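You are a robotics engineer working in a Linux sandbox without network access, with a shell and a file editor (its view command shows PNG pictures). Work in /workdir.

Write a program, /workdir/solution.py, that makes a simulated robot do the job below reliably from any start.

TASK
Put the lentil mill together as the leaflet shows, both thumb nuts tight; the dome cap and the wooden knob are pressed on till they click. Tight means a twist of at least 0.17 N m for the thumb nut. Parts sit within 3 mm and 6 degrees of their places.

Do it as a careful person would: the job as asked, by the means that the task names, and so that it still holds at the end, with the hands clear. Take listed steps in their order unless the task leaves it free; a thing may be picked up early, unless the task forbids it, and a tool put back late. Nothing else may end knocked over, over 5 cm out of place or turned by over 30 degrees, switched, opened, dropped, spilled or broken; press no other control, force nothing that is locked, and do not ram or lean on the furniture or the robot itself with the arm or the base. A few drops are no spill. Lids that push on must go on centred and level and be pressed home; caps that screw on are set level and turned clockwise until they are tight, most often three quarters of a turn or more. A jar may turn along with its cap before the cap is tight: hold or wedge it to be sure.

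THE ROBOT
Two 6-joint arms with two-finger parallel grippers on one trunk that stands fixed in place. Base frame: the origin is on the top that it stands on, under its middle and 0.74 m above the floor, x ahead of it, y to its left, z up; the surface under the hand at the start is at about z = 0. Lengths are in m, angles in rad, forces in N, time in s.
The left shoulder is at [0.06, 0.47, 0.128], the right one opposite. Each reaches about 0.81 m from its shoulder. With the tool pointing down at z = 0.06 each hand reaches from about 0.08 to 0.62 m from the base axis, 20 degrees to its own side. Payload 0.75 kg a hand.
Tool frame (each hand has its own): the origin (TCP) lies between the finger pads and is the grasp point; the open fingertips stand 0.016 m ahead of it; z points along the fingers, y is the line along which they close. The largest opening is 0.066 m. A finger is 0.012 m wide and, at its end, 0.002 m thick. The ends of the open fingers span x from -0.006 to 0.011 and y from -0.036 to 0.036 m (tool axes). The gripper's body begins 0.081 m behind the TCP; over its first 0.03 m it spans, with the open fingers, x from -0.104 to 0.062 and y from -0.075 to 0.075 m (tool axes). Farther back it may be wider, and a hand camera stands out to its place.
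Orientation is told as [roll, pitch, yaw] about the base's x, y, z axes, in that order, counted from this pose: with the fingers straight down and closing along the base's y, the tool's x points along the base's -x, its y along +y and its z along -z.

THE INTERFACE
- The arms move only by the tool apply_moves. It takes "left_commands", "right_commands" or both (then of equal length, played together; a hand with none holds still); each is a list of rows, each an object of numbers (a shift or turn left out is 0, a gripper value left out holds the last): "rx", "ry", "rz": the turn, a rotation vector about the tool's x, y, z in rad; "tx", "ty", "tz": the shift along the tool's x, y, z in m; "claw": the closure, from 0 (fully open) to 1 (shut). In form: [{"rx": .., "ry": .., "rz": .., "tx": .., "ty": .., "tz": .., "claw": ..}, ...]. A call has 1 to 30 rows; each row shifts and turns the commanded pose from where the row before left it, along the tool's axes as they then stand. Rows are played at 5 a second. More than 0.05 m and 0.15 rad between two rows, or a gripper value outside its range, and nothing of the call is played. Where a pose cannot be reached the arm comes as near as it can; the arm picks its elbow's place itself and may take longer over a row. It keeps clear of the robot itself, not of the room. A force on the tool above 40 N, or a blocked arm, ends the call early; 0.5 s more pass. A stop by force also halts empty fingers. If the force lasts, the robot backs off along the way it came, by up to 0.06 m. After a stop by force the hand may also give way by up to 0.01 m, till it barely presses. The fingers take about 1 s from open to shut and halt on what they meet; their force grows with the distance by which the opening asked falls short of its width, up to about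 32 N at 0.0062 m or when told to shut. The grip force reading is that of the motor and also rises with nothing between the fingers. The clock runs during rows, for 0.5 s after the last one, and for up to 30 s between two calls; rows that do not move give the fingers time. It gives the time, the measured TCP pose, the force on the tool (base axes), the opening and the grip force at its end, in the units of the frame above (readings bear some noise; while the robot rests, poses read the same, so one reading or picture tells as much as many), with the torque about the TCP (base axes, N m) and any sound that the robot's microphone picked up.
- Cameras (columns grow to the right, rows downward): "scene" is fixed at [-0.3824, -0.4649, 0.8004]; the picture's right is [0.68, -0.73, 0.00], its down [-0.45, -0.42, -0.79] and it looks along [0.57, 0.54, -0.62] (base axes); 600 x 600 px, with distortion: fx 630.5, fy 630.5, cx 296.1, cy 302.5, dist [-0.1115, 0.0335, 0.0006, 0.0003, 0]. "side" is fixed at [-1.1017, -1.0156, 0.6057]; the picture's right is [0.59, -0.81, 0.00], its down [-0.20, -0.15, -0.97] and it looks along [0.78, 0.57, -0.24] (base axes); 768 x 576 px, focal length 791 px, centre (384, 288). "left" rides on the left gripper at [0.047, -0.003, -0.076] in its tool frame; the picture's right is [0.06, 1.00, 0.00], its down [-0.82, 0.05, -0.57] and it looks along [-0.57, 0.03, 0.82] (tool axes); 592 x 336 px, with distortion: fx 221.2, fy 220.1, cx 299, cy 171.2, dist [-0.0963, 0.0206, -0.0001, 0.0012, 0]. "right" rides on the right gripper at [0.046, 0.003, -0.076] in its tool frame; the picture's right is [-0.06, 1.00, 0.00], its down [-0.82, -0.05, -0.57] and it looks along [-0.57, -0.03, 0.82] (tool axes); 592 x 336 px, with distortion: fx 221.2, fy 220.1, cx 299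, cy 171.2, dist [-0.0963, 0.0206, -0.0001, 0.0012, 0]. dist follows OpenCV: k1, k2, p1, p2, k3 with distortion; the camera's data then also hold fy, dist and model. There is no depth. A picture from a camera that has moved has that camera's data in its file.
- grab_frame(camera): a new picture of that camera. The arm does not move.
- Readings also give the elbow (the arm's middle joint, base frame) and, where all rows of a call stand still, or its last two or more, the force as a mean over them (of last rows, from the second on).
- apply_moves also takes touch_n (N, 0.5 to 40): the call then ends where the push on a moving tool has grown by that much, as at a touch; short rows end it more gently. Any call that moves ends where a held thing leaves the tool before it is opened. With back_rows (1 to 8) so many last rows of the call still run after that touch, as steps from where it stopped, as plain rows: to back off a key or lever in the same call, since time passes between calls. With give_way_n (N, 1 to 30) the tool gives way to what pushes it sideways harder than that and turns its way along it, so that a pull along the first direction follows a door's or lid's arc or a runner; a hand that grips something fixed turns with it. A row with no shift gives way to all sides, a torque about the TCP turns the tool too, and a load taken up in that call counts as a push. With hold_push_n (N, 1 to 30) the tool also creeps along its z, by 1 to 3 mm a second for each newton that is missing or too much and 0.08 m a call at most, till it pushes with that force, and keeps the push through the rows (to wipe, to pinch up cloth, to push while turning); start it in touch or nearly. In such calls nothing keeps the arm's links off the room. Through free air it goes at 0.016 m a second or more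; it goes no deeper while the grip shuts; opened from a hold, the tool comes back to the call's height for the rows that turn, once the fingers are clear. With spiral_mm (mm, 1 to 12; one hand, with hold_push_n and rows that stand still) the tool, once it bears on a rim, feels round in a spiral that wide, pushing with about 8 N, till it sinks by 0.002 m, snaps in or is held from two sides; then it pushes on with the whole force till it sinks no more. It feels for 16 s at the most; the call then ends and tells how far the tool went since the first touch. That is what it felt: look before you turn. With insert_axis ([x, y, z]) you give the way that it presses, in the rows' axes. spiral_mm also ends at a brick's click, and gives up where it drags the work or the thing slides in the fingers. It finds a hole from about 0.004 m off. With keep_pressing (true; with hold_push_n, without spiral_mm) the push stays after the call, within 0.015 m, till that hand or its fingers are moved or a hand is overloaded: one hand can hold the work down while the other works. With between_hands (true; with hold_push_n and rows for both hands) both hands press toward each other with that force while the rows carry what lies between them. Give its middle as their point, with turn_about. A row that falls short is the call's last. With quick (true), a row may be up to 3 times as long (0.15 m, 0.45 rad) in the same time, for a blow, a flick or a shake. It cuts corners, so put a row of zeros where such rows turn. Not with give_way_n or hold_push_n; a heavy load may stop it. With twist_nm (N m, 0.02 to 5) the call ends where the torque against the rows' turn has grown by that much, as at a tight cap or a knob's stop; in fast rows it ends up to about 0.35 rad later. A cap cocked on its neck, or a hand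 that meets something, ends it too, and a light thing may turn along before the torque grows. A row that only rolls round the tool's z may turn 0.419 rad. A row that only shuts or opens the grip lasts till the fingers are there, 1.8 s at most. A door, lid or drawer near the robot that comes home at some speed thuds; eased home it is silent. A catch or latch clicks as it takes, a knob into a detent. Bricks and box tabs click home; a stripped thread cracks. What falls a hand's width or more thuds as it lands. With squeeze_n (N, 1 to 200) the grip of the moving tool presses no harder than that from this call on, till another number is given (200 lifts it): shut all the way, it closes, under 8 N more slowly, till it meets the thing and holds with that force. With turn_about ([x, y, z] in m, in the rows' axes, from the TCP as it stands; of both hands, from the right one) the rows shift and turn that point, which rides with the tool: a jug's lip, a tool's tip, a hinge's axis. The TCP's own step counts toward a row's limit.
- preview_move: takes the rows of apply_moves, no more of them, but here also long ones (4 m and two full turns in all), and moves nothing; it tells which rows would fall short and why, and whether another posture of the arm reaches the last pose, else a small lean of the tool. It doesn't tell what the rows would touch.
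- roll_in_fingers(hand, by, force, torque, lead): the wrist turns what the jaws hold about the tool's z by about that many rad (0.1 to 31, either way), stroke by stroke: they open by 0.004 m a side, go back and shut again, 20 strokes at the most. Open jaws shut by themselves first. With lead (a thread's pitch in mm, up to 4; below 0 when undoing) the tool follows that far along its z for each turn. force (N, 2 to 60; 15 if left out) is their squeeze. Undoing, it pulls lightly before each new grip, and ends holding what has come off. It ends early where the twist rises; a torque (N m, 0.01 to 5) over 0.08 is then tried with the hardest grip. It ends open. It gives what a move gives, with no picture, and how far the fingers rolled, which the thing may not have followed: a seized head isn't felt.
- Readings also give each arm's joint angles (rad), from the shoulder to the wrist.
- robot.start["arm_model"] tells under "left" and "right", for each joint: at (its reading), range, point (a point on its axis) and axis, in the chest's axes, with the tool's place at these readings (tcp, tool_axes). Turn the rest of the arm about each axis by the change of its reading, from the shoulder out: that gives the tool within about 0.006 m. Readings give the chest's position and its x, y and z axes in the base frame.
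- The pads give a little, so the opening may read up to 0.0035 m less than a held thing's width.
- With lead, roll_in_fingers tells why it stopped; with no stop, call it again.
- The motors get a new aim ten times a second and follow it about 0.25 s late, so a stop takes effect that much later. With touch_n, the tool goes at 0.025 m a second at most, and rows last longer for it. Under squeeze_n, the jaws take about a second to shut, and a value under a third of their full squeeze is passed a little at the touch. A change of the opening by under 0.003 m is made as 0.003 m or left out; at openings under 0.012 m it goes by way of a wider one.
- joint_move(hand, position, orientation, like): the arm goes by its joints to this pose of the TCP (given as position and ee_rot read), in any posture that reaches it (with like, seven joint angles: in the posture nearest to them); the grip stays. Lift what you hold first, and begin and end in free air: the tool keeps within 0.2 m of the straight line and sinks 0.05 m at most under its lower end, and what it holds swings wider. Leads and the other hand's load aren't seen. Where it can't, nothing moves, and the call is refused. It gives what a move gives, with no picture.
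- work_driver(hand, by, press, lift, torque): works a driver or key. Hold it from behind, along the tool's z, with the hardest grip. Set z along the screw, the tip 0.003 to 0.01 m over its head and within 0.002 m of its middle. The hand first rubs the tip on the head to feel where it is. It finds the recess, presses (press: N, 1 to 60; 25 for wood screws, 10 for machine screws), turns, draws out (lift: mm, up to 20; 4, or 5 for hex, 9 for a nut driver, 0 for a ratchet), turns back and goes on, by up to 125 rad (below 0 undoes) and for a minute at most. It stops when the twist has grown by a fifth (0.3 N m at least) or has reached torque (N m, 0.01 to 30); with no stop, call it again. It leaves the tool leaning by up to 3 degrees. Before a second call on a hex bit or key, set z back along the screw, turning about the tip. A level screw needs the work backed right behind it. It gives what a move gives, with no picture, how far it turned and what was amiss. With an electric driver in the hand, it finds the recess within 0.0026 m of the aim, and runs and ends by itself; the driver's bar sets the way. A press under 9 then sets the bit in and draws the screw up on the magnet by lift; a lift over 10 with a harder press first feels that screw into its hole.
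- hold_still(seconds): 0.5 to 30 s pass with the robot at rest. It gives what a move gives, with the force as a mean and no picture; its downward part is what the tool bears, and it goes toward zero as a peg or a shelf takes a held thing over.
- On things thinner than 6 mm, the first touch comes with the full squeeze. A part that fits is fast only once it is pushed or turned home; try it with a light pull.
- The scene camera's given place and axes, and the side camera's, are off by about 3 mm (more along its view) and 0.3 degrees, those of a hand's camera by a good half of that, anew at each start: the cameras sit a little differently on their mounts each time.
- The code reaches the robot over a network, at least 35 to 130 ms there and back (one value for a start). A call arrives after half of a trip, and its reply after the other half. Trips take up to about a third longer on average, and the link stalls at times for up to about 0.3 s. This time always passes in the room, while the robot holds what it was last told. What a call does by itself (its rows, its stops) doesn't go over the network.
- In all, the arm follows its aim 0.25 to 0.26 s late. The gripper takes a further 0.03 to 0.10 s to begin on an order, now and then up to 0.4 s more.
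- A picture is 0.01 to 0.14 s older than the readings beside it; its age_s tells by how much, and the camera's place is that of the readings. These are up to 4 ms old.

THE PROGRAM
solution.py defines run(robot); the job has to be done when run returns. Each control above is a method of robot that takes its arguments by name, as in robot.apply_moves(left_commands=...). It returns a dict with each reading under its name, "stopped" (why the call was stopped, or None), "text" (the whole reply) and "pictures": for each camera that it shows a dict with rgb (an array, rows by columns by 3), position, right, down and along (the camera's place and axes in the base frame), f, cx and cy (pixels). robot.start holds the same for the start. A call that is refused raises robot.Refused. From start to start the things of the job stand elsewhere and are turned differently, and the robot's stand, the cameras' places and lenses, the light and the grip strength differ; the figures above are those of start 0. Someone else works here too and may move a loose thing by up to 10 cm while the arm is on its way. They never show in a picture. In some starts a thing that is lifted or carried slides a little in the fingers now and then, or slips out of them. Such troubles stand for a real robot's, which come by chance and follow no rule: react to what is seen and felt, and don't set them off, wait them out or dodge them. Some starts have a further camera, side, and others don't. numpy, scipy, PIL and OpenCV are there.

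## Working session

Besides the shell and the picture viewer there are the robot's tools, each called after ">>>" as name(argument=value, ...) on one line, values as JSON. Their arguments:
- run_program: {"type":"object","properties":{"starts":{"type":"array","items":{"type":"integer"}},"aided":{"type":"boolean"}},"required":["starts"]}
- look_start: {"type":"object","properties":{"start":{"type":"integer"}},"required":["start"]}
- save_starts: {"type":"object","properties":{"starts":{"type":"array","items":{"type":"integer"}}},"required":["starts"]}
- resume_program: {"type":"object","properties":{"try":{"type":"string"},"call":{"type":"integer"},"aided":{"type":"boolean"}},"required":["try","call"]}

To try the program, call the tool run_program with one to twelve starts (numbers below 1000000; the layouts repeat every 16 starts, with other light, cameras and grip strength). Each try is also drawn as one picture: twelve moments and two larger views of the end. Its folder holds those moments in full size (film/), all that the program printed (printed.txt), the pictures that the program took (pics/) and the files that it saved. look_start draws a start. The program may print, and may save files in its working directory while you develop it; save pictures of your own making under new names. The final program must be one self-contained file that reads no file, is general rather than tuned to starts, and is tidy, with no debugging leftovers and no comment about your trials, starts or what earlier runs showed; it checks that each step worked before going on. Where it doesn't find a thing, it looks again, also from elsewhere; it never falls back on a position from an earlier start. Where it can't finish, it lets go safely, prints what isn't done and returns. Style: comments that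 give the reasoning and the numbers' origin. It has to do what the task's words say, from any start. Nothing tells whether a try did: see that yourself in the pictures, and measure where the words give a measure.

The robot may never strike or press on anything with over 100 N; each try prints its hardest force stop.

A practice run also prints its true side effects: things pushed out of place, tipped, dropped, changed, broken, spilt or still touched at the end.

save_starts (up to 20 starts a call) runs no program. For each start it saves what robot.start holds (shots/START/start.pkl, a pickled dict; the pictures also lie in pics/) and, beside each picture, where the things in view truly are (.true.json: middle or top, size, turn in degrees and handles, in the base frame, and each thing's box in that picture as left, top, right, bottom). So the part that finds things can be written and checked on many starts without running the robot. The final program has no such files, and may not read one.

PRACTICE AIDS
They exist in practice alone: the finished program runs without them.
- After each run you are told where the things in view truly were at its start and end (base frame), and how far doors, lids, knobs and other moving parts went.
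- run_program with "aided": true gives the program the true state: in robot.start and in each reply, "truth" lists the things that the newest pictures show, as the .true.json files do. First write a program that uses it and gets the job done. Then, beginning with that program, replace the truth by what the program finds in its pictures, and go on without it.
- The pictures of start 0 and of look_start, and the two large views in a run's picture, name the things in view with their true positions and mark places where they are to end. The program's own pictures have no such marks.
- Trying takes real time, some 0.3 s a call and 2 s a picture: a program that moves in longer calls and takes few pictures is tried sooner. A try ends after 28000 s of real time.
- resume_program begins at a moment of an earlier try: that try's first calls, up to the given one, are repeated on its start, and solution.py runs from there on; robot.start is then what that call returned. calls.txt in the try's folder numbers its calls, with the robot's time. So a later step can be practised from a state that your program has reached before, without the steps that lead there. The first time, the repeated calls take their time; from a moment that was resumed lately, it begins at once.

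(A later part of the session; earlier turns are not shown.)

```bash
cd /workdir && cat src/c_vision.py src/d_kin.py src/e_rig.py
```

```text
# ----------------------------------------------------------------------------
# Pictures, and fitting a model's edges to them
# ----------------------------------------------------------------------------

# Two convex hulls (blade, knuckle) that cover a finger as its camera sees it:
# mm in the tool's frame, y counted outward from the finger's inner face.
FINGER_HULLS = ([(8, -0.5, 17), (-4, 0.5, 13.6), (-26.6, 6.9, -59.7), (14.5, 3, -55), (18, 32, -44), (-14, 35, -58)],
                [(24, 8, -44), (25.4, 32, -45), (-2, 51, -51), (8, 34, -72), (-15, 10, -66)])


def edge_directions(image, free, scale=1.0):
    """Edge strength (0 to 1) times the cosine and sine of twice the edge normal's angle.

    scale is the picture's pixels per pixel of image.
    """
    gx, gy = (cv2.Sobel(image, cv2.CV_32F, *d, scale=0.125) for d in ((1, 0), (0, 1)))
    xx, yy, xy = (gx * gx).sum(2), (gy * gy).sum(2), (gx * gy).sum(2)
    floor = (scale * (2.5 + 0.045 * np.linalg.norm(image, axis=2))) ** 2
    field = np.dstack([xx - yy, 2 * xy]) * (free / (xx + yy + floor))[..., None]
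    return cv2.GaussianBlur(field.astype(np.float32), (0, 0), 0.8)


def stencil_of(pixels, normals):
    """Edge points as a template for edge_directions, and the pixel of its corner."""
    nx, ny = normals.T
    cells = np.round(pixels).astype(int)
    low, size = cells.min(0), np.ptp(cells, axis=0) + 1
    stencil = np.zeros((size[1], size[0], 2), np.float32)
    np.add.at(stencil, tuple((cells - low).T[::-1]), np.c_[nx * nx - ny * ny, 2 * nx * ny] / len(cells))
    return stencil, low


class Shot:
    """One picture. pose is the camera's believed pose in the base frame."""

    def __init__(self, picture):
        self.rgb = picture['rgb']
        self.image = cv2.GaussianBlur(self.rgb.astype(np.float32), (0, 0), 0.6)
        self.focal = np.array([picture['f'], picture.get('fy', picture['f'])], float)
        self.centre = np.array([picture['cx'], picture['cy']], float)
        self.dist = np.array(picture.get('dist', np.zeros(5)), float)
        u, _, v = np.linalg.svd(np.array([picture['right'], picture['down'], picture['along']], float).T)
        self.pose = frame(picture['position'], u @ v)
        self.free = np.ones(self.rgb.shape[:2], bool)
        self.field = self.tinted = None

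    def project(self, points):
        """Pixels of points given in the camera's frame."""
        depth = np.maximum(points[..., 2], 0.01)
        x, y = points[..., 0] / depth, points[..., 1] / depth
        k1, k2, p1, p2 = self.dist[:4]
        r2 = x * x + y * y
        k = 1 + np.minimum(r2, 4) * (k1 + k2 * np.minimum(r2, 4))
        return np.stack([x * k + 2 * p1 * x * y + p2 * (r2 + 2 * x * x),
                         y * k + 2 * p2 * x * y + p1 * (r2 + 2 * y * y)], -1) * self.focal + self.centre

    def shows(self, pixels, margin=3):
        height, width = self.free.shape
        u, v = pixels[..., 0], pixels[..., 1]
        inside = (u > margin) & (u < width - 1 - margin) & (v > margin) & (v < height - 1 - margin)
        return inside & self.free[np.clip(v + 0.5, 0, height - 1).astype(int),
                                  np.clip(u + 0.5, 0, width - 1).astype(int)]

    def mask_fingers(self, tool, opening):
        """Marks what the fingers cover; tool is the tool's pose in the camera's frame."""
        covered = np.zeros(self.free.shape, np.uint8)
        s = np.linspace(0, 1, 5)[:, None, None]
        for side in (-1, 1):
            for hull in FINGER_HULLS:
                corners = np.array(hull) * [MM, side * MM, MM] + [0, side * opening / 2, 0]
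                i, j = np.triu_indices(len(corners), 1)
                pixels = self.project(apply(tool, (corners[i] * s + corners[j] * (1 - s)).reshape(-1, 3)))
                cv2.fillConvexPoly(covered, cv2.convexHull(np.round(pixels).astype(np.int32)), 1)
        self.free = cv2.dilate(covered, np.ones((5, 5), np.uint8)) == 0

    def by_tint(self):
        """The shot in yellowness and brightness: a brass dome's outline is soft in the one, but sharp in the other."""
        if self.tinted is None:
            soft = cv2.GaussianBlur(self.image, (0, 0), 0.7)
            yellow = (soft[..., :2].mean(2) - soft[..., 2]) / (soft.mean(2) + 20)
            self.tinted = copy(self)
            self.tinted.image = np.dstack([250 * (yellow - np.median(yellow)), 0.7 * self.image.mean(2)])
            self.tinted.field = None
        return self.tinted

    def directions(self):
        if self.field is None:
            self.field = edge_directions(self.image, self.free)
        return self.field

    def sample(self, pixels):
        pixels = pixels.astype(np.float32)
        return cv2.remap(self.image, pixels[..., 0], pixels[..., 1], cv2.INTER_LINEAR,
                         borderMode=cv2.BORDER_REPLICATE)


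class Outline:
    """The edge points of a model that a shot should show, with the model at pose in the camera's frame."""

    def __init__(self, shot, model, pose, others=()):
        self.shot = shot
        eye = inverse(pose)[:3, 3]
        points, tangents = model.edges(eye)
        seen = apply(pose, points)
        pixels = shot.project(seen)
        along = shot.project(seen + tangents @ pose[:3, :3].T * 0.1 * MM) - pixels
        full = 0.1 * MM * shot.focal[0] / np.maximum(seen[:, 2], 0.01)
        keep = (seen[:, 2] > 0.02) & (np.linalg.norm(along, axis=1) > 0.2 * full)
        shown = shot.shows(pixels)
        self.share = shown[keep].sum() / max(1, keep.sum())   # of the model, in the picture and clear of the fingers
        keep &= shown
        keep[keep] = ~model.hides(points[keep], eye)
        for other, place in others:
            back = inverse(place)
            keep[keep] = ~other.hides(apply(back, seen[keep]), back[:3, 3])
        self.points, self.pixels = points[keep], pixels[keep]
        self.along = unit(along[keep])
        self.normals = self.along[:, ::-1] * [1, -1]

    def measure(self, reach):
        """Steps in brightness or colour across each edge point, within reach px: offsets and strengths."""
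        s = np.arange(-reach - 1.0, reach + 1.01, 0.5)
        line = self.pixels[:, None] + s[:, None] * self.normals[:, None]
        profile = sum(self.shot.sample(line + k * self.along[:, None]) for k in (-1.2, 0, 1.2)) / 3
        step = np.linalg.norm(profile[:, 2:] - profile[:, :-2], axis=2)
        a, b, c = step[:, :-2], step[:, 1:-1], step[:, 2:]
        peak = (b > a) & (b >= c) & self.shot.shows(line[:, 2:-2], 1)
        offsets = s[2:-2] + 0.25 * (a - c) / np.minimum(a - 2 * b + c, -1e-6) * peak
        # Grain and wood figure both grow with brightness, so a step counts relative to it.
        strength = b / (2.5 + 0.045 * np.linalg.norm(profile[:, 2:-2], axis=2)) * peak
        return offsets, strength

    def match(self, reach):
        """For each point the likeliest edge: its offset in px and a weight from 0 to 1."""
        offsets, strength = self.measure(reach)
        trust = strength ** 2 / (strength ** 2 + 1.0)
        best = (trust * np.exp(-1.0 * (offsets / reach) ** 2)).argmax(1)
        rows = np.arange(len(best))
        return offsets[rows, best], trust[rows, best]

    def slide(self, reach):
        """How well the points lie on like-directed edges, for every shift of up to reach px."""
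        field = cv2.copyMakeBorder(self.shot.directions(), reach, reach, reach, reach, cv2.BORDER_CONSTANT)
        stencil, (u, v) = stencil_of(self.pixels, self.normals)
        patch = field[v:v + stencil.shape[0] + 2 * reach, u:u + stencil.shape[1] + 2 * reach]
        return cv2.matchTemplate(patch, stencil, cv2.TM_CCORR)


def pose_rows(outline, pose):
    """How far each edge point moves across its edge (px) with nudge(pose, step)."""
    arms = outline.points @ pose[:3, :3].T
    seen = arms + pose[:3, 3]
    base = outline.shot.project(seen)
    shift = np.stack([((outline.shot.project(seen + 1e-5 * e) - base) * outline.normals).sum(1)
                      for e in np.eye(3)], 1) / 1e-5
    return np.hstack([shift, np.cross(arms, shift)])


def belief(shot, shift, spin, axes=None):
    """Prior information for a pose in the camera's frame, from its spread along the base's (or other) axes."""
    spread = np.r_[np.broadcast_to(shift, 3), np.broadcast_to(spin, 3)]
    B = np.kron(np.eye(2), shot.pose[:3, :3] if axes is None else axes)
    return B.T @ np.diag(spread ** -2.0) @ B


class Sight:
    """A model fitted to a shot, starting from pose (camera's frame) and drawn toward prior by info.

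    score is the share of the expected edges that the picture bears out.
    """

    def __init__(self, shot, model, pose, info, prior=None, others=(), reaches=(4, 3, 2, 2)):
        prior = pose if prior is None else prior
        self.shot, self.pose, self.info = shot, pose, np.zeros((6, 6))
        self.score, self.count, self.share = 0.0, 0, 0.0
        for reach in reaches:
            outline = Outline(shot, model, self.pose, others)
            if len(outline.points) < 12:
                self.score = 0.0
                return
            offsets, trust = outline.match(reach)
            J, step = pose_rows(outline, self.pose), np.zeros(6)
            # Edges scatter by 0.25 px, but neighbours err alike: each counts as good to 1 px only.
            for width in (reach, reach / 2, reach / 3):
                weight = trust / (1 + ((offsets - J @ step) / width) ** 2) ** 2
                self.info = J.T @ (J * weight[:, None])
                step = np.linalg.solve(self.info + info, J.T @ (weight * offsets) - info @ gap(self.pose, prior))
            self.pose = nudge(self.pose, step)
            left = offsets - J @ step
            self.score = float(np.mean(trust * np.exp(-(left / 0.7) ** 2)))
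            self.count, self.share = len(left), outline.share

    @property
    def place(self):
        return self.shot.pose @ self.pose


WIDE = (8, 6, 4, 3, 2, 2)   # px; for a large thing whose size in the picture is unsure


def seek(shot, model, guesses, info, reach, others=(), tries=2, reaches=(4, 3, 2, 2)):
    """Slides each guess (base frame) over the shot by up to reach px, and fits the best few."""
    found = []
    for guess in guesses:
        pose = inverse(shot.pose) @ guess
        outline = Outline(shot, model, pose, others)
        if len(outline.points) >= 12:
            scores = outline.slide(reach)
            row, column = np.unravel_index(scores.argmax(), scores.shape)
            found.append((scores[row, column], outline, pose, np.array([column, row]) - reach))
    sights = []
    for _, outline, pose, shift in sorted(found, key=lambda f: -f[0])[:tries]:
        J = pose_rows(outline, pose)
        step = np.linalg.solve(J.T @ J + info, J.T @ (outline.normals @ shift))
        sights.append(Sight(shot, model, nudge(pose, step), info, pose, others, reaches))
    return max(sights, key=lambda s: s.score, default=None)


class TopView:
    """The table in a shot, drawn as from straight above, 1 mm to the pixel, for finding flat outlines."""

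    LEVEL = 0.015   # the height that is drawn true

    def __init__(self, shot, area, blockers):
        """area is the lowest and highest (x, y) to draw; what the hull of each cloud in blockers covers is left out."""
        self.eye = shot.pose[:3, 3]
        self.corner = np.maximum(area[0], self.eye[:2] - 0.25)
        x, y = np.meshgrid(*[np.arange(low, max(low + 0.01, high), MM)
                             for low, high in zip(self.corner, np.minimum(area[1], self.eye[:2] + 0.25))])
        seen = apply(inverse(shot.pose), np.dstack([x, y, np.full(x.shape, self.LEVEL)]))
        pixels, scale = shot.project(seen), shot.focal[0] * MM / np.linalg.norm(seen, axis=2)
        free = (shot.shows(pixels) & (seen[..., 2] > 0.02)).astype(np.uint8)
        for cloud in blockers:
            grown = (self.eye[2] - self.LEVEL) / np.maximum(self.eye[2] - cloud[:, 2:], 0.02)
            shadow = (self.eye[:2] + (cloud[:, :2] - self.eye[:2]) * grown - self.corner) / MM
            cv2.fillConvexPoly(free, cv2.convexHull(np.round(shadow).astype(np.int32)), 0)
        free = cv2.erode(free, np.ones((7, 7)))
        left, top, width, height = cv2.boundingRect(free)
        crop = np.s_[top:top + height + 1, left:left + width + 1]
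        self.corner = self.corner + np.array([left, top]) * MM
        self.field = edge_directions(shot.sample(pixels[crop]), free[crop], scale[crop].clip(max=1.2))

    def peaks(self, points, tangents, yaws, count):
        """The count best (score, x, y, yaw) for a level outline, given in its part's frame but at its true height."""
        grown = (self.eye[2] - self.LEVEL) / (self.eye[2] - points[:, 2].mean())
        margin = int(np.hypot(*points.T[:2]).max() * grown / MM) + 2
        field = cv2.copyMakeBorder(self.field, margin, margin, margin, margin, cv2.BORDER_CONSTANT)
        height, width = self.field.shape[:2]
        best, heading = np.zeros((2, height, width), np.float32)
        for yaw in yaws:
            R = turn((0, 0, yaw))
            stencil, low = stencil_of((points @ R.T)[:, :2] * grown / MM, np.cross(tangents @ R.T, UP)[:, :2])
            u, v = low + margin
            scores = cv2.matchTemplate(field[v:v + height + len(stencil) - 1, u:u + width + stencil.shape[1] - 1],
                                       stencil, cv2.TM_CCORR)
            heading[scores > best] = yaw
            best = np.maximum(best, scores)
        found = []
        for _ in range(count):
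            _, score, _, (u, v) = cv2.minMaxLoc(best)
            at = self.eye[:2] + (self.corner + np.array([u, v]) * MM - self.eye[:2]) / grown
            found.append((score, *at, heading[v, u]))
            cv2.circle(best, (u, v), margin, 0, -1)
        return found

# ----------------------------------------------------------------------------
# Arm kinematics
# ----------------------------------------------------------------------------

HAND_DOWN = np.diag([-1.0, 1.0, -1.0])
JOINTS = [0, 1, 3, 4, 5, 6]  # the readings list a seventh, fixed joint


def hand_axes(yaw=0.0, pitch=0.0, roll=0.0):
    return turn((0, 0, yaw)) @ turn((0, pitch, 0)) @ turn((roll, 0, 0)) @ HAND_DOWN


class Chain:
    """Forward and inverse kinematics from the robot's own arm model."""

    def __init__(self, start, side):
        model = start['arm_model'][side]
        chest = frame(start['chest position'], np.array(start['chest axes'], float).T)
        self.at = np.array(model['at'], float)[JOINTS]
        self.range = np.array(model['range'], float)[JOINTS]
        self.axes = unit(np.array(model['axis'], float)[JOINTS]) @ chest[:3, :3].T
        self.pivots = apply(chest, np.array(model['point'], float)[JOINTS])
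        u, _, v = np.linalg.svd(np.array(model['tool_axes'], float).T)
        self.tool = chest @ frame(model['tcp'], u @ v)
        self.shoulder = self.pivots[1]
        self.senses = np.where([1, 0, 0, 1, 0, 1], np.sign(self.axes[0, 2]), 1)   # the arms mirror each other

    def links(self, q):
        """The tool's pose, and each joint's axis and pivot."""
        R, p = np.eye(3), np.zeros(3)
        axes, pivots = np.empty((6, 3)), np.empty((6, 3))
        for i in range(6):
            axes[i], pivots[i] = R @ self.axes[i], R @ self.pivots[i] + p
            R = R @ turn(self.axes[i] * (q[i] - self.at[i]))
            p = pivots[i] - R @ self.pivots[i]
        return frame(p, R) @ self.tool, axes, pivots

    def forward(self, q):
        return self.links(q)[0]

    def jacobian(self, q):
        T, axes, pivots = self.links(q)
        return T, np.vstack([np.cross(axes, T[:3, 3] - pivots).T, axes.T])

    def outline(self, goal, wrist=1):
        """Joint angles for the pose goal in closed form, elbow up and the wrist bent down (1) or up (-1), or None.

        The lengths are those of the arm model: the elbow lies 0.3 m up and 0.0595 m ahead of the
        shoulder, the wrist 0.3 m from the elbow and the TCP 0.1997 m from the wrist.
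        """
        upper, bend, fore = np.hypot(0.3, 0.0595), np.arctan2(0.0595, 0.3), 0.3
        x, y, z = goal[:3, 3] - 0.1997 * goal[:3, 2] - self.shoulder
        cosine = (x * x + y * y + z * z - upper ** 2 - fore ** 2) / (2 * upper * fore)
        if abs(cosine) >= 1:
            return None
        bearing, fold = np.arctan2(y, x), np.arccos(cosine)
        shoulder = np.arctan2(np.hypot(x, y), z) - np.arctan2(fore * np.sin(fold), upper + fore * cosine) - bend
        M = turn((0, -shoulder - fold - bend, 0)) @ turn((0, 0, -bearing)) @ goal[:3, :3]
        return self.senses * np.array([bearing, shoulder, fold + bend, np.arctan2(*(wrist * M[1::-1, 2])),
                                       wrist * np.arccos(np.clip(M[2, 2], -1, 1)),
                                       np.arctan2(wrist * M[2, 1], -wrist * M[2, 0])])

    def solve(self, goal, q):
        """Joint angles near q for the pose goal, or None."""
        q = np.array(q, float)
        for _ in range(40):
            T, J = self.jacobian(q)
            error = gap(goal, T)
            if np.abs(error).max() < 2e-6:
                return q
            step = np.linalg.solve(J.T @ J + 1e-6 * np.eye(6), J.T @ error)
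            q += step * min(1.0, 0.4 / np.abs(step).max())
        return None


def read_pose(reply, side):
    roll, pitch, yaw = reply[side + '_ee_rot']
    return frame(reply[side + '_position'], hand_axes(yaw, pitch, roll))


def read_joints(reply, side):
    return np.array(reply[side + '_joint angles'], float)[JOINTS]

# ----------------------------------------------------------------------------
# Calibration: the mill is screwed down, so it serves as the yardstick for the
# joints' zero errors, their sag and the seat of each hand's camera.
# ----------------------------------------------------------------------------

SIDES = ('left', 'right')


class Rig:
    """True poses from joint readings, and the mill's pose, refined with each sight of the mill."""

    # Per arm: 6 zero errors (told as 2 to 6 degrees in all), sag of shoulder, elbow
    # and wrist (rad per N m), the camera's shift and turn. Then the mill's x, y, z, yaw.
    ARM_SPREAD = np.r_[np.radians([1.5, 1, 1, 3, 1.5, 3]), 0.001, 0.002, 0.01, [2 * MM] * 3, np.radians([0.2] * 3)]
    SPREAD = np.r_[ARM_SPREAD, ARM_SPREAD, 0.006, 0.006, 0.0003, 0.01]

    def __init__(self, start):
        self.chains = {side: Chain(start, side) for side in SIDES}
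        self.mounts = {side: inverse(self.chains[side].tool) @ Shot(start['pictures'][side]).pose for side in SIDES}
        self.x = np.zeros(len(self.SPREAD))
        self.mill_guess = None
        self.sights = []

    def errors(self, side):
        return self.x[15 * SIDES.index(side):][:15]

    @property
    def mill(self):
        return nudge(self.mill_guess, np.r_[self.x[30:33], 0, 0, self.x[33]])

    def sag_rows(self, side, q):
        """Each joint's turn per unit of the three sags, under the weights of a light arm's links."""
        T, axes, pivots = self.chains[side].links(q)
        centres = [(pivots[1] + pivots[2]) / 2, (pivots[2] + pivots[4]) / 2, 0.6 * pivots[4] + 0.4 * T[:3, 3]]
        rows = np.zeros((6, 3))
        for joint, link in ((1, 0), (2, 1), (3, 2), (4, 2)):
            lever = (np.array(centres[link:]) - pivots[joint]).sum(0)
            rows[joint, link] = 7.0 * (lever[0] * axes[joint][1] - lever[1] * axes[joint][0])
        return rows

    def offsets(self, side, q):
        errors = self.errors(side)
        return errors[:6] + self.sag_rows(side, q) @ errors[6:9]

    def tool(self, side, q):
        return self.chains[side].forward(q + self.offsets(side, q))

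    def mount(self, side):
        return nudge(self.mounts[side], self.errors(side)[9:])

    def place(self, shot):
        """Gives a hand camera's shot its true pose by the present calibration."""
        shot.tool = self.tool(shot.side, shot.q)
        shot.pose = shot.tool @ self.mount(shot.side)
        shot.mask_fingers(inverse(self.mount(shot.side)), shot.opening)

    def learn(self, sight):
        shot = sight.shot
        # A single posture strays from the model by about 0.15 mm and 0.05 degrees.
        stray = np.diag(np.r_[[0.15 * MM] * 3, np.radians([0.05] * 3)] ** 2)
        info = np.linalg.solve(np.eye(6) + sight.info @ stray, sight.info)
        self.sights.append((shot.side, shot.q, self.sag_rows(shot.side, shot.q), sight.pose, info))
        for rounds in range(4 if len(self.sights) < 12 else 2):
            H, g = np.diag(self.SPREAD ** -2.0), -self.x / self.SPREAD ** 2
            for side, q, sag, seen, info in self.sights:
                miss, J = self.compare(side, q, sag, seen)
                weight = 1 / (1 + miss @ info @ miss / 30) if rounds else 1 / (1 + miss @ info @ miss / 30) ** 0.5
                H += weight * J.T @ info @ J
                g += weight * J.T @ info @ miss
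            self.x += np.linalg.solve(H, g)

    def compare(self, side, q, sag, seen):
        """The mill as seen less the mill as expected (camera's frame), and how the latter moves with x."""
        errors, mill = self.errors(side), self.mill
        tool, axes, pivots = self.chains[side].links(q + errors[:6] + sag @ errors[6:9])
        camera = tool @ self.mount(side)
        origin, R = mill[:3, 3], tool[:3, :3]
        joints = np.vstack([np.cross(axes, origin - pivots).T, axes.T])
        J = np.zeros((6, len(self.x)))
        J[:, 15 * SIDES.index(side):][:, :15] = -np.hstack([
            joints, joints @ sag, np.vstack([R, 0 * R]), np.vstack([np.cross(R.T, origin - camera[:3, 3]).T, R])])
        J[[0, 1, 2, 5], [30, 31, 32, 33]] = 1
        return gap(seen, inverse(camera) @ mill), np.kron(np.eye(2), camera[:3, :3].T) @ J
```

```bash
cd /workdir && cat src/f_arm.py src/g_plan.py
```

```text
# ----------------------------------------------------------------------------
# Moving an arm
# ----------------------------------------------------------------------------

class Trouble(Exception):
    """A step did not go as it should."""


# A moving joint trails its aim by BAND (rad) for its friction, and by DROOP per N m of the arm's weight.
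BAND = np.array([5.0, 11.0, 8.0, 2.5, 2.5, 5.0]) * 1e-3
DROOP = np.array([0.0, 2.8, 2.7, 10.0, 10.0, 0.0]) * 1e-3


class Arm:
    """One arm. Goals are true poses; aim is the commanded pose, in the terms of the readings."""

    def __init__(self, robot, side, rig):
        self.robot, self.side, self.rig, self.chain = robot, side, rig, rig.chains[side]
        self.heard = ''   # the sounds since it was last cleared
        self.note(robot.start)
        self.held = self.hold = self.grip = None   # the part in the fingers, how it is held, its pose in the tool's frame
        self.trim = self.droop(self.q)   # what the aim needs beyond the friction, learnt on the spot
        self.lose_aim()
        # Out of the other arm's way and the cameras', the hand high in front of its own shoulder.
        self.home = self.need(frame((0.36, 0.96 * self.chain.shoulder[1], 0.27), hand_axes()))
        self.blank = Shot(robot.start['pictures'][side])   # tells what the camera would show from elsewhere
        self.blank.mask_fingers(inverse(rig.mounts[side]), FULL_OPENING)

    def note(self, reply):
        self.reply = reply
        joints = read_joints(reply, self.side)
        # The pose is read with more digits than the joints are.
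        q = self.chain.solve(read_pose(reply, self.side), joints)
        self.q = q if q is not None and np.abs(q - joints).max() < 0.02 else joints
        self.opening = reply[self.side + '_opening']
        self.force = np.array(reply[self.side + '_wrist_force'], float)
        self.twist = reply[self.side + '_torque'][2]
        self.listen(reply)

    def listen(self, reply):
        self.heard += reply.get('text', '').partition('heard:')[2].partition('\n')[0]

    @property
    def pose(self):
        return self.rig.tool(self.side, self.q)

    def droop(self, q):
        return -DROOP * self.rig.sag_rows(self.side, q).sum(1)

    def rough(self, goal, margin=0.04):
        """Readings for a true pose, good to a millimetre or two, or None within margin (rad) of out of reach."""
        wrist = 1 if goal[2, 2] < -0.3 else -1   # a level hand has its wrist bent upward
        q = self.chain.outline(goal, wrist)
        if q is None:
            return None
        q -= self.rig.errors(self.side)[:6]
        low, high = self.chain.range.T
        # The arm is straight at an elbow reading of 0.2; near that it is too weak outward.
        # It would meet the robot's body turned inward by over 1.345, or with the elbow folded to 2.6.
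        good = q[0] < 1.335 - margin and 0.3 + 3 * margin < q[2] < 2.56 - margin and abs(q[3]) < 1.7 and wrist * q[4] > 0.15
        return q if good and (q > low + 0.01 + margin).all() and (q < high - 0.01 - margin).all() else None

    def need(self, goal):
        """The exact readings for a true pose."""
        q = self.rough(goal, 0.0)
        if q is not None:
            offsets = self.rig.offsets(self.side, q)
            q = self.chain.solve(goal, q + offsets)
        if q is None:
            raise Trouble('a pose is out of reach')
        return q - offsets

    def play(self, path, width=None, **options):
        """Sends the aim through path (joint readings), one row each."""
        for first in range(0, len(path), 30):
            rows = []
            for q in path[first:first + 30]:
                step = gap(inverse(self.aim) @ self.chain.forward(q), np.eye(4))
                if abs(step[5]) > 0.15:
                    step[:5] = 0   # only a pure roll may be that long
                row = dict(zip(('tx', 'ty', 'tz', 'rx', 'ry', 'rz'), map(float, step)))
                if width is not None:
                    row['claw'] = float(np.clip(1 - width / FULL_OPENING, 0, 1))
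                rows.append(row)
                self.aim, self.aim_q = self.aim @ nudge(np.eye(4), step), q
            self.note(self.robot.apply_moves(**{self.side + '_commands': rows}, **options))
            log_move(self, path[first:first + 30], width)  # DEV
            if self.reply['stopped'] or 'out of reach' in self.reply['text']:
                self.lose_aim()
                if 'twist_nm' in options and any(why in self.reply['text'] for why in ('torque grew', 'left the tool')):
                    return   # a nut has come to its seat, or the fingers slip round it
                raise Trouble(self.reply['stopped'] or 'a move fell short')

    def lose_aim(self):
        """After a call that ended early: the aim is then the measured pose."""
        self.aim_q, self.aim = self.q, self.chain.forward(self.q)

    def anchor(self, goal=None):
        """Rows only shift the aim, and their sum drifts; a joint move, in free air, sets it outright."""
        q = self.q if goal is None else goal
        q = q + self.droop(q)
        aim = self.chain.forward(q)
        angles = Rotation.from_matrix(aim[:3, :3] @ HAND_DOWN).as_euler('xyz')
        self.note(self.robot.joint_move(hand=self.side, position=aim[:3, 3].tolist(), orientation=angles.tolist(),
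                                        like=np.insert(q, 2, 0.0).tolist()))
        self.aim, self.aim_q, self.trim = aim, q, self.droop(q)

    def pace(self, path, speed):
        """Rows along a path of joint readings: at most speed (m/s), eased at both ends."""
        path = np.array(path)
        poses = [self.chain.forward(q) for q in path]
        steps = np.array([gap(b, a) for a, b in zip(poses, poses[1:])])
        # In rows: 5 a second, each turning 0.12 rad at most (the limit is 0.15).
        length = np.r_[0, np.cumsum(np.maximum(np.linalg.norm(steps[:, :3], axis=1) / (speed / 5),
                                               np.linalg.norm(steps[:, 3:], axis=1) / 0.12) + 1e-9)]
        whole = max(1, int(np.ceil(length[-1])))
        shares = np.cumsum([0.5] + [1.0] * (whole - 1) + [0.35, 0.15] if whole > 1 else [0.7, 0.3])
        return np.array([np.interp(shares / shares[-1] * length[-1], length, column) for column in path.T]).T

    def swing(self, stops, speed=0.2, width=None):
        """Goes through the readings in stops, in straight lines of the joints."""
        corners = [self.aim_q] + [q + self.droop(q) for q in stops]
        path = np.vstack([corners[0]] + [np.linspace(a, b, 12)[1:] for a, b in zip(corners, corners[1:])])
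        self.trim = self.droop(stops[-1])
        self.play(list(self.pace(path, speed)) + [path[-1]] * 2, width)

    def line(self, start, goal):
        """The readings along a straight line between two true poses."""
        step = gap(goal, start)
        count = 2 + int(np.linalg.norm(step[:3]) / 0.01 + np.linalg.norm(step[3:]) / 0.1)
        path = np.array([self.need(nudge(start, share * step)) for share in np.linspace(0, 1, count)])
        if np.abs(np.diff(path, axis=0)).max() > 1:
            raise Trouble('a line leads across the end of the wrist\'s range')
        return path

    def glide(self, goal, speed=0.05, start=None, width=None, rest=1):
        """Goes straight to goal. Each joint's aim leads by its friction, so that all set off together."""
        path = self.line(self.pose if start is None else start, goal)
        rows = self.pace(path, speed)
        heading = np.diff(np.vstack([path[0], rows]), axis=0) / np.linalg.norm(
            np.diff(np.vstack([path[0], rows]), axis=0), axis=1, keepdims=True).clip(1e-9)
        # A joint that has next to no way to go gets no lead, and stays where it sticks.
        lead = BAND * np.clip(heading * np.linalg.norm(path[-1] - path[0]) / 0.002, -1, 1)
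        rows = list(rows + lead + self.trim)
        self.play(rows + rows[-1:] * rest, width)

    def arrive(self, goal, back, tolerance=1.6 * MM):
        """Glides to goal; if it ends too far off, it backs away by back and comes in again with a better aim."""
        self.glide(goal)
        for _ in range(3):
            miss = self.miss(goal, (0, 0, 0.01))
            log('   arrive', miss * 1e3, gap(goal, self.pose)[3:] * 1e3)  # DEV
            if np.abs(miss).max() < tolerance:
                break
            self.trim += 0.7 * (self.need(goal) - self.q).clip(-0.012, 0.012)
            self.glide(nudge(goal, np.r_[back, 0, 0, 0]), rest=0)
            self.glide(goal)

    def miss(self, goal, point):
        """Where point (tool's frame) should be, less where it is."""
        return apply(goal, point) - apply(self.pose, point)

    def settle(self, goal, point, tolerance, tries=8):
        """Brings point (tool's frame) sideways within tolerance of where goal has it.

        Sticking joints cannot make tiny steps, but they repeat a longer one well. So the arm backs off
        upward and comes in again the same way, with its last miss added to the aim.
        """
        q = self.need(goal)
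        rising = np.sign(self.chain.jacobian(q)[1][2])
        away = np.where([0, 1, 1, 0, 0, 0], rising, 1.0)
        for attempt in range(tries):
            far, near = q + self.trim + away * (BAND + 0.008), q + self.trim - away * BAND
            first = list(self.pace([self.aim_q, far], 0.08))
            self.play(first + [far + (near - far) * s for s in (0.5, 0.7, 0.85, 1.0, 1.0)] + [near + away * BAND / 2])
            miss = self.miss(goal, point)
            log('   settle', attempt, miss * 1e3)  # DEV
            self.trim += (q - self.q).clip(-0.015, 0.015) / (1.2 + 0.6 * attempt)
            if np.hypot(*miss[:2]) < tolerance and abs(miss[2]) < 2 * MM:
                return True
        return False

    def dip(self, depth, speed=0.015):
        """Lowers (or raises) the tool by the shoulder alone: level with the shoulder, that is straight down,
        and the other joints stay stuck just where they were set."""
        rate = self.chain.jacobian(self.q)[1][2, 1]
        start, end = self.aim_q.copy(), self.aim_q.copy()
        start[1] = self.q[1] + self.trim[1] - np.sign(rate * depth) * BAND[1]
        end[1] = start[1] - depth / rate
        self.play(list(np.linspace(start, end, 2 + int(abs(depth) / speed * 5))[1:]) + [end])

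    def poise(self, goal, point, drop, tolerance):
        """Sets the tool where a dip by drop will bring it to goal."""
        q = self.need(goal)
        q[1] += drop / self.chain.jacobian(q)[1][2, 1]
        hover = self.rig.tool(self.side, q)
        miss = self.miss(hover, point)
        if np.hypot(*miss[:2]) > tolerance or abs(miss[2]) > 0.0025 or np.abs(gap(hover, self.pose)[3:]).max() > 0.015:
            self.settle(hover, point, tolerance, 4)

    def feel(self, push, spiral):
        """Lets the robot rub the held part round on a rim (spiral, in mm) and push it in where it sinks."""
        self.note(self.robot.apply_moves(**{self.side + '_commands': [{}] * 5}, hold_push_n=push, spiral_mm=spiral,
                                         insert_axis=(-self.aim[2, :3]).tolist()))
        log('   felt', brief(self).split('left tool went')[-1])  # DEV
        self.lose_aim()

    def roll(self, wrist, step=0.4, **options):
        """Turns the last joint alone, to the reading wrist."""
        end = np.r_[self.aim_q[:5], wrist]
        self.play(list(np.linspace(self.aim_q, end, 2 + int(abs(wrist - self.aim_q[5]) / step))[1:]) + [end], **options)

    def relax(self):
        """Takes any push off, so that the hand stays where it is when the fingers open."""
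        self.play([self.q + self.trim])

    def fingers(self, width, squeeze=200):
        self.play([self.aim_q] * 3, width, squeeze_n=squeeze)

    def look(self):
        reply = self.robot.grab_frame(camera=self.side)
        self.listen(reply)
        shot = Shot(reply['pictures'][self.side])
        shot.truth = note_truth(reply)  # DEV
        q = self.chain.solve(shot.pose @ inverse(self.rig.mounts[self.side]), self.q)
        self.q = self.q if q is None else q
        shot.side, shot.q, shot.opening = self.side, self.q, self.opening
        self.rig.place(shot)
        return shot


# ----------------------------------------------------------------------------
# Room for the hand, and ways to hold a part
# ----------------------------------------------------------------------------

def hull_planes(corners):
    return np.unique(ConvexHull(np.array(corners) * MM).equations.round(6), axis=0)


def box_corners(x, y, z):
    return [(a, b, c) for a in x for b in y for c in z]


# Convex pieces of the gripper (mm, tool's frame; a finger's y counts outward from its pad).
FINGER_TIP = np.array([(-4, 0, 16), (8, 0, 16)]) * MM
FINGER_SOLIDS = [hull_planes(box_corners((-4, 8), (0, 2.5), (16.5,)) + box_corners((-6, 11), (0, 5), (6,))
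                             + box_corners((-22, 18), (0, 32), (-44,))),
                 hull_planes(box_corners((-22, 25), (0, 33), (-44,)) + box_corners((-27, 25), (0, 51), (-52, -81)))]
# The fingers' rail, the wrist, a bracket on one side and the camera on the other.
BODY = [box_corners((-30, 28), (-76, 76), (-80, -112)), box_corners((-34, 34), (-34, 34), (-112, -230)),
        box_corners((-106, 0), (-28, 28), (-98, -160)), box_corners((28, 66), (-20, 20), (-66, -100))]
BODY_CORNERS, BODY_SOLIDS = np.vstack(BODY) * MM, [hull_planes(corners) for corners in BODY]


def outside(planes, points):
    """At least how far the nearest of points (3 by n) lies outside a convex solid."""
    return (planes[:, :3] @ points + planes[:, 3:]).max(0).min(initial=1.0)


def room(tool, opening, points, load=None):
    """The least gap between points and the hand at tool; load is a held part's hull in the tool's frame."""
    local = tool[:3, :3].T @ (points - tool[:3, 3]).T
    local = local[:, (local[0] ** 2 + local[1] ** 2 < 0.15 ** 2) & (local[2] < (0.04 if load is None else 0.13))]
    folded = np.array([local[0], np.abs(local[1]) - opening / 2, local[2]])
    gaps = [outside(planes, folded) for planes in FINGER_SOLIDS] + [outside(planes, local) for planes in BODY_SOLIDS]
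    gaps.append(apply(tool, BODY_CORNERS)[:, 2].min())   # the table
    return min(gaps + ([] if load is None else [outside(load, local)]))


def grip_pose(hold, spin, pitch, floors=()):
    """The tool in the part's frame, with the point of hold 7 mm up from the fingertips.

    These stay above each of floors, given as a normal and a height along it, or else above that of hold.
    """
    R = hand_axes(spin, pitch)
    tool = frame(hold.point - R @ (hold.ahead, 0, 9 * MM), R)
    tips = np.vstack([FINGER_TIP + (0, side * (hold.jaws / 2 + 2.5 * MM), 0) for side in (-1, 1)])
    for normal, height in floors or [(UP, hold.floor)]:
        way = normal - R[:, 1] * (normal @ R[:, 1])   # the part stays midway between the fingers
        tool[:3, 3] += way * max(0.0, height - (apply(tool, tips) @ normal).min()) / (way @ normal)
    return tool


Grip = namedtuple('Grip', 'strain hold tool')
LEAN_COST = 3.0   # strain per rad of the hand's lean


def grips_for(kind, holds, before=UP, after=UP):
    """The grips, easiest first, for a part whose direction before points up when it is taken, and after when it is left.

    To tip it, the hand leans half that turn one way at first, and as far the other way in the end.
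    """
    grips = []
    for hold in holds:
        floors = [(UP, hold.floor) if up[2] > 0.95 else (up, (kind.cloud @ up).min() + 2 * MM) for up in (before, after)]
        for spin in hold.spins:
            ups = np.array([before, after]) @ turn((0, 0, spin))
            askew = np.abs(ups[:, 1]).max()   # of the closing axis; it is best level
            for lean in hold.leans if askew < (0.55 if kind is CRANK else 0.2) else ():
                tool = grip_pose(hold, spin, np.arctan2(*ups.sum(0)[::2]) + lean, floors)
                grips.append(Grip(LEAN_COST * (abs(lean) + askew) + 1.0 * (hold is not holds[0]), hold, tool))
    return sorted(grips, key=lambda grip: grip.strain)


# The robot's camera post stands on the base's origin and leans back.
POST = np.array([(r * np.cos(a) - 0.2 * z, r * np.sin(a), z) for a in np.arange(0, 6.2, np.pi / 8)
                 for r, z in [(0.055, 0.02), (0.055, 0.04)] + [(0.03, z) for z in np.arange(0.06, 0.5, 0.02)]])

LEAFLET_CLOUD = np.array([np.array(LEAFLET_SIZE) * (s, y, s) for s in np.linspace(0, 1, 28)
                          for y in np.linspace(-1, 1, 35)]) * MM
MILL_CLOUD = np.vstack([MILL.cloud(), lattice((FRONT * MM, -FRONT * MM), (-0.085, 0.085), DECK * MM)])
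BLOCK_CLOUD = BLOCK.cloud()
# Another job's tools and boxes lie at the right, from 0.37 m beside the mill on; none is over 0.06 m high.
NEIGHBOURS = lattice((-0.2, 0.2), (-0.45, -0.37), 0.06, 0.015)
WALL_Y = 0.50   # the room's wall, from the mill, less a margin


class Part:
    """One of the parts. seat is where it belongs in the mill's frame, place where it is or last was."""

    def __init__(self, kind, seat):
        self.kind, self.seat, self.place = kind, seat, None
        self.state = 'missing'   # or 'loose' on the table, 'held', 'perched' on the mill but not home, 'fitted'
        self.on_stud = False     # a nut's thread has been started
        self.tumbled = False     # it may have fallen over

    def lose(self):
        self.state, self.tumbled = 'missing', True

    @property
    def cloud(self):
        return apply(self.place, self.kind.cloud)

    def alike(self, place):
        """Of the poses that look like place, the one that is headed most like the part's own."""
        turned = yaw_of(inverse(place) @ self.place)
        return place @ frame(yaw=turned - wrap(turned, 2 * np.pi / self.kind.fold) if self.kind.fold else turned)


class Bench:
    """What stands where, and how the arms get about among it."""

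    def __init__(self, robot):
        self.robot, self.rig = robot, Rig(robot.start)
        self.arms = self.left, self.right = [Arm(robot, side, self.rig) for side in SIDES]
        self.parts, self.leaflet, self.block = [Part(*step) for step in STEPS], None, None

    def part(self, kind):
        return next(part for part in self.parts if part.kind is kind)

    def those(self, *states):
        return [part for part in self.parts if part.state in states]

    def unseen_height(self):
        """How high the parts stand whose places are not known."""
        return max([0.0] + [part.kind.top(rest) + 0.005 for part in self.those('missing') for rest in part.kind.rests])

    def clutter(self, without=None, more=()):
        """Points on everything but the part without, which has room around it even among the neighbours."""
        neighbours = apply(self.rig.mill, NEIGHBOURS)
        if without is not None and without.state == 'loose':
            neighbours = neighbours[cKDTree(without.cloud[:, :2]).query(neighbours[:, :2])[0] > 0.03]
        clouds = [apply(self.rig.mill, MILL_CLOUD), neighbours, POST, *more]
        clouds += [part.cloud for part in self.those('loose', 'perched', 'fitted') if part is not without]
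        if self.leaflet is not None:
            clouds.append(apply(self.leaflet, LEAFLET_CLOUD))
        if self.block is not None:
            clouds.append(apply(self.block, BLOCK_CLOUD))
        return np.vstack(clouds)

    def off_wall(self, arm, q, tool):
        """The upper arm (0.3 m long, some 0.06 by 0.1 m thick) leans back toward the wall when the hand is near."""
        elbow = arm.chain.shoulder[1] + (0.3 * np.sin(-q[1]) + 0.03) * np.sin(q[0]) + 0.05 * abs(np.cos(q[0]))
        return self.rig.mill[1, 3] + WALL_Y - max(elbow, apply(tool, BODY_CORNERS)[:, 1].max() + 0.005)

    def strain(self, arm, tool, opening, clutter, rise):
        """How ill a pose suits, with a straight way up by rise: 0 at best, infinite if it can't be had."""
        q, above = arm.rough(tool), arm.rough(lifted(tool, rise))
        if q is None or above is None or min(self.off_wall(arm, q, tool), self.off_wall(arm, above, tool)) < 0:
            return np.inf
        # What lies lower than the fingertips is no matter.
        clutter = clutter[clutter[:, 2] > apply(tool, FINGER_TIP)[:, 2].min() - 1.2 * MM]
        gaps = 1.0
        for share in (0, 0.5, 1):
            gaps = min(gaps, room(lifted(tool, rise * share), opening, clutter))
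            if gaps < 1.5 * MM:
                return np.inf
        return 3 * max(0.0, 1 - gaps / 0.009) ** 2 + 0.02 * q[5] ** 4 + 5 * max(0.0, 0.8 - above[2])

    def cruising(self, arm, q):
        """A posture high over everything, near the readings q."""
        x, y, _ = arm.chain.shoulder
        reach = np.clip(np.hypot(*(self.rig.tool(arm.side, q)[:2, 3] - (x, y))), 0.35, 0.46)
        return np.r_[q[0], arm.rough(frame((x + reach, y, 0.25), hand_axes()))[1:5], q[5]]

    def route(self, arm, goal, opening):
        """Stops (joint readings) on a free way to the readings goal."""
        clutter, load = self.clutter(), None
        if arm.held:
            corners = apply(arm.grip, arm.held.kind.cloud)
            load = ConvexHull(corners).equations

        def freedom(q):
            tool = self.rig.tool(arm.side, q)
            low = apply(tool, corners if arm.held else FINGER_TIP)[:, 2].min() - self.unseen_height()
            return min(room(tool, opening, clutter, load), low, self.off_wall(arm, q, tool) + 0.02)

        def detours(q):
            up = arm.rough(lifted(self.rig.tool(arm.side, q), 0.04))
            high = self.cruising(arm, q)
            return [way for way in ([], [up], [high], [up, high]) if all(stop is not None for stop in way)]

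        ends = [(self.rig.tool(arm.side, q)[:3, 3], freedom(q)) for q in (arm.q, goal)]
        ways = [out + back[::-1] + [goal] for out in detours(arm.q) for back in detours(goal)]
        best = (-np.inf, None)
        for way in sorted(ways, key=lambda way: np.abs(np.diff([arm.q] + way, axis=0))[:, :3].sum() + 0.01 * len(way)):
            spare = np.inf
            for a, b in zip([arm.q] + way, way):
                for q in np.linspace(a, b, 2 + int(np.abs(b - a).max() / 0.04))[1:]:
                    if spare > best[0]:
                        # 20 mm all the way, but near an end no more than there is at that end.
                        at = self.rig.tool(arm.side, q)[:3, 3]
                        wanted = min([0.02] + [free - 0.002 + 0.2 * np.linalg.norm(at - end) for end, free in ends])
                        spare = min(spare, freedom(q) - wanted)
            if spare >= 0:
                return way
            best = max(best, (spare, way), key=lambda pair: pair[0])
        log('   tight route', best[0] * 1e3)  # DEV
        if best[0] < -0.012:
            raise Trouble('no free way for the hand')
        return best[1]

    def travel(self, arm, tool, width=None):
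        goal = tool if tool.ndim == 1 else arm.need(tool)
        arm.anchor()
        arm.swing(self.route(arm, goal, max(arm.opening, width or 0)), width=width)

    def make_way(self, arm):
        """Sends the other arm home."""
        other = self.right if arm is self.left else self.left
        if np.abs(other.q - other.home).max() > 0.05:
            self.travel(other, other.home)

    def rise_clear(self, arm):
        """Draws the hand, and what it holds, straight up from among the things beside it."""
        tool, clutter = arm.pose, self.clutter()
        lowest = np.vstack([FINGER_TIP] + ([apply(arm.grip, arm.held.kind.cloud)] if arm.held else []))
        beside = clutter[np.hypot(*(clutter[:, :2] - tool[:2, 3]).T) < 0.04, 2]
        rise = min(0.12, beside.max(initial=self.unseen_height()) + 0.012 - apply(tool, lowest)[:, 2].min())
        while rise > 0.002 and arm.rough(lifted(tool, rise), 0.0) is None:
            rise -= 0.01
        if rise > 0.002:
            arm.glide(lifted(tool, rise), rest=0)
```

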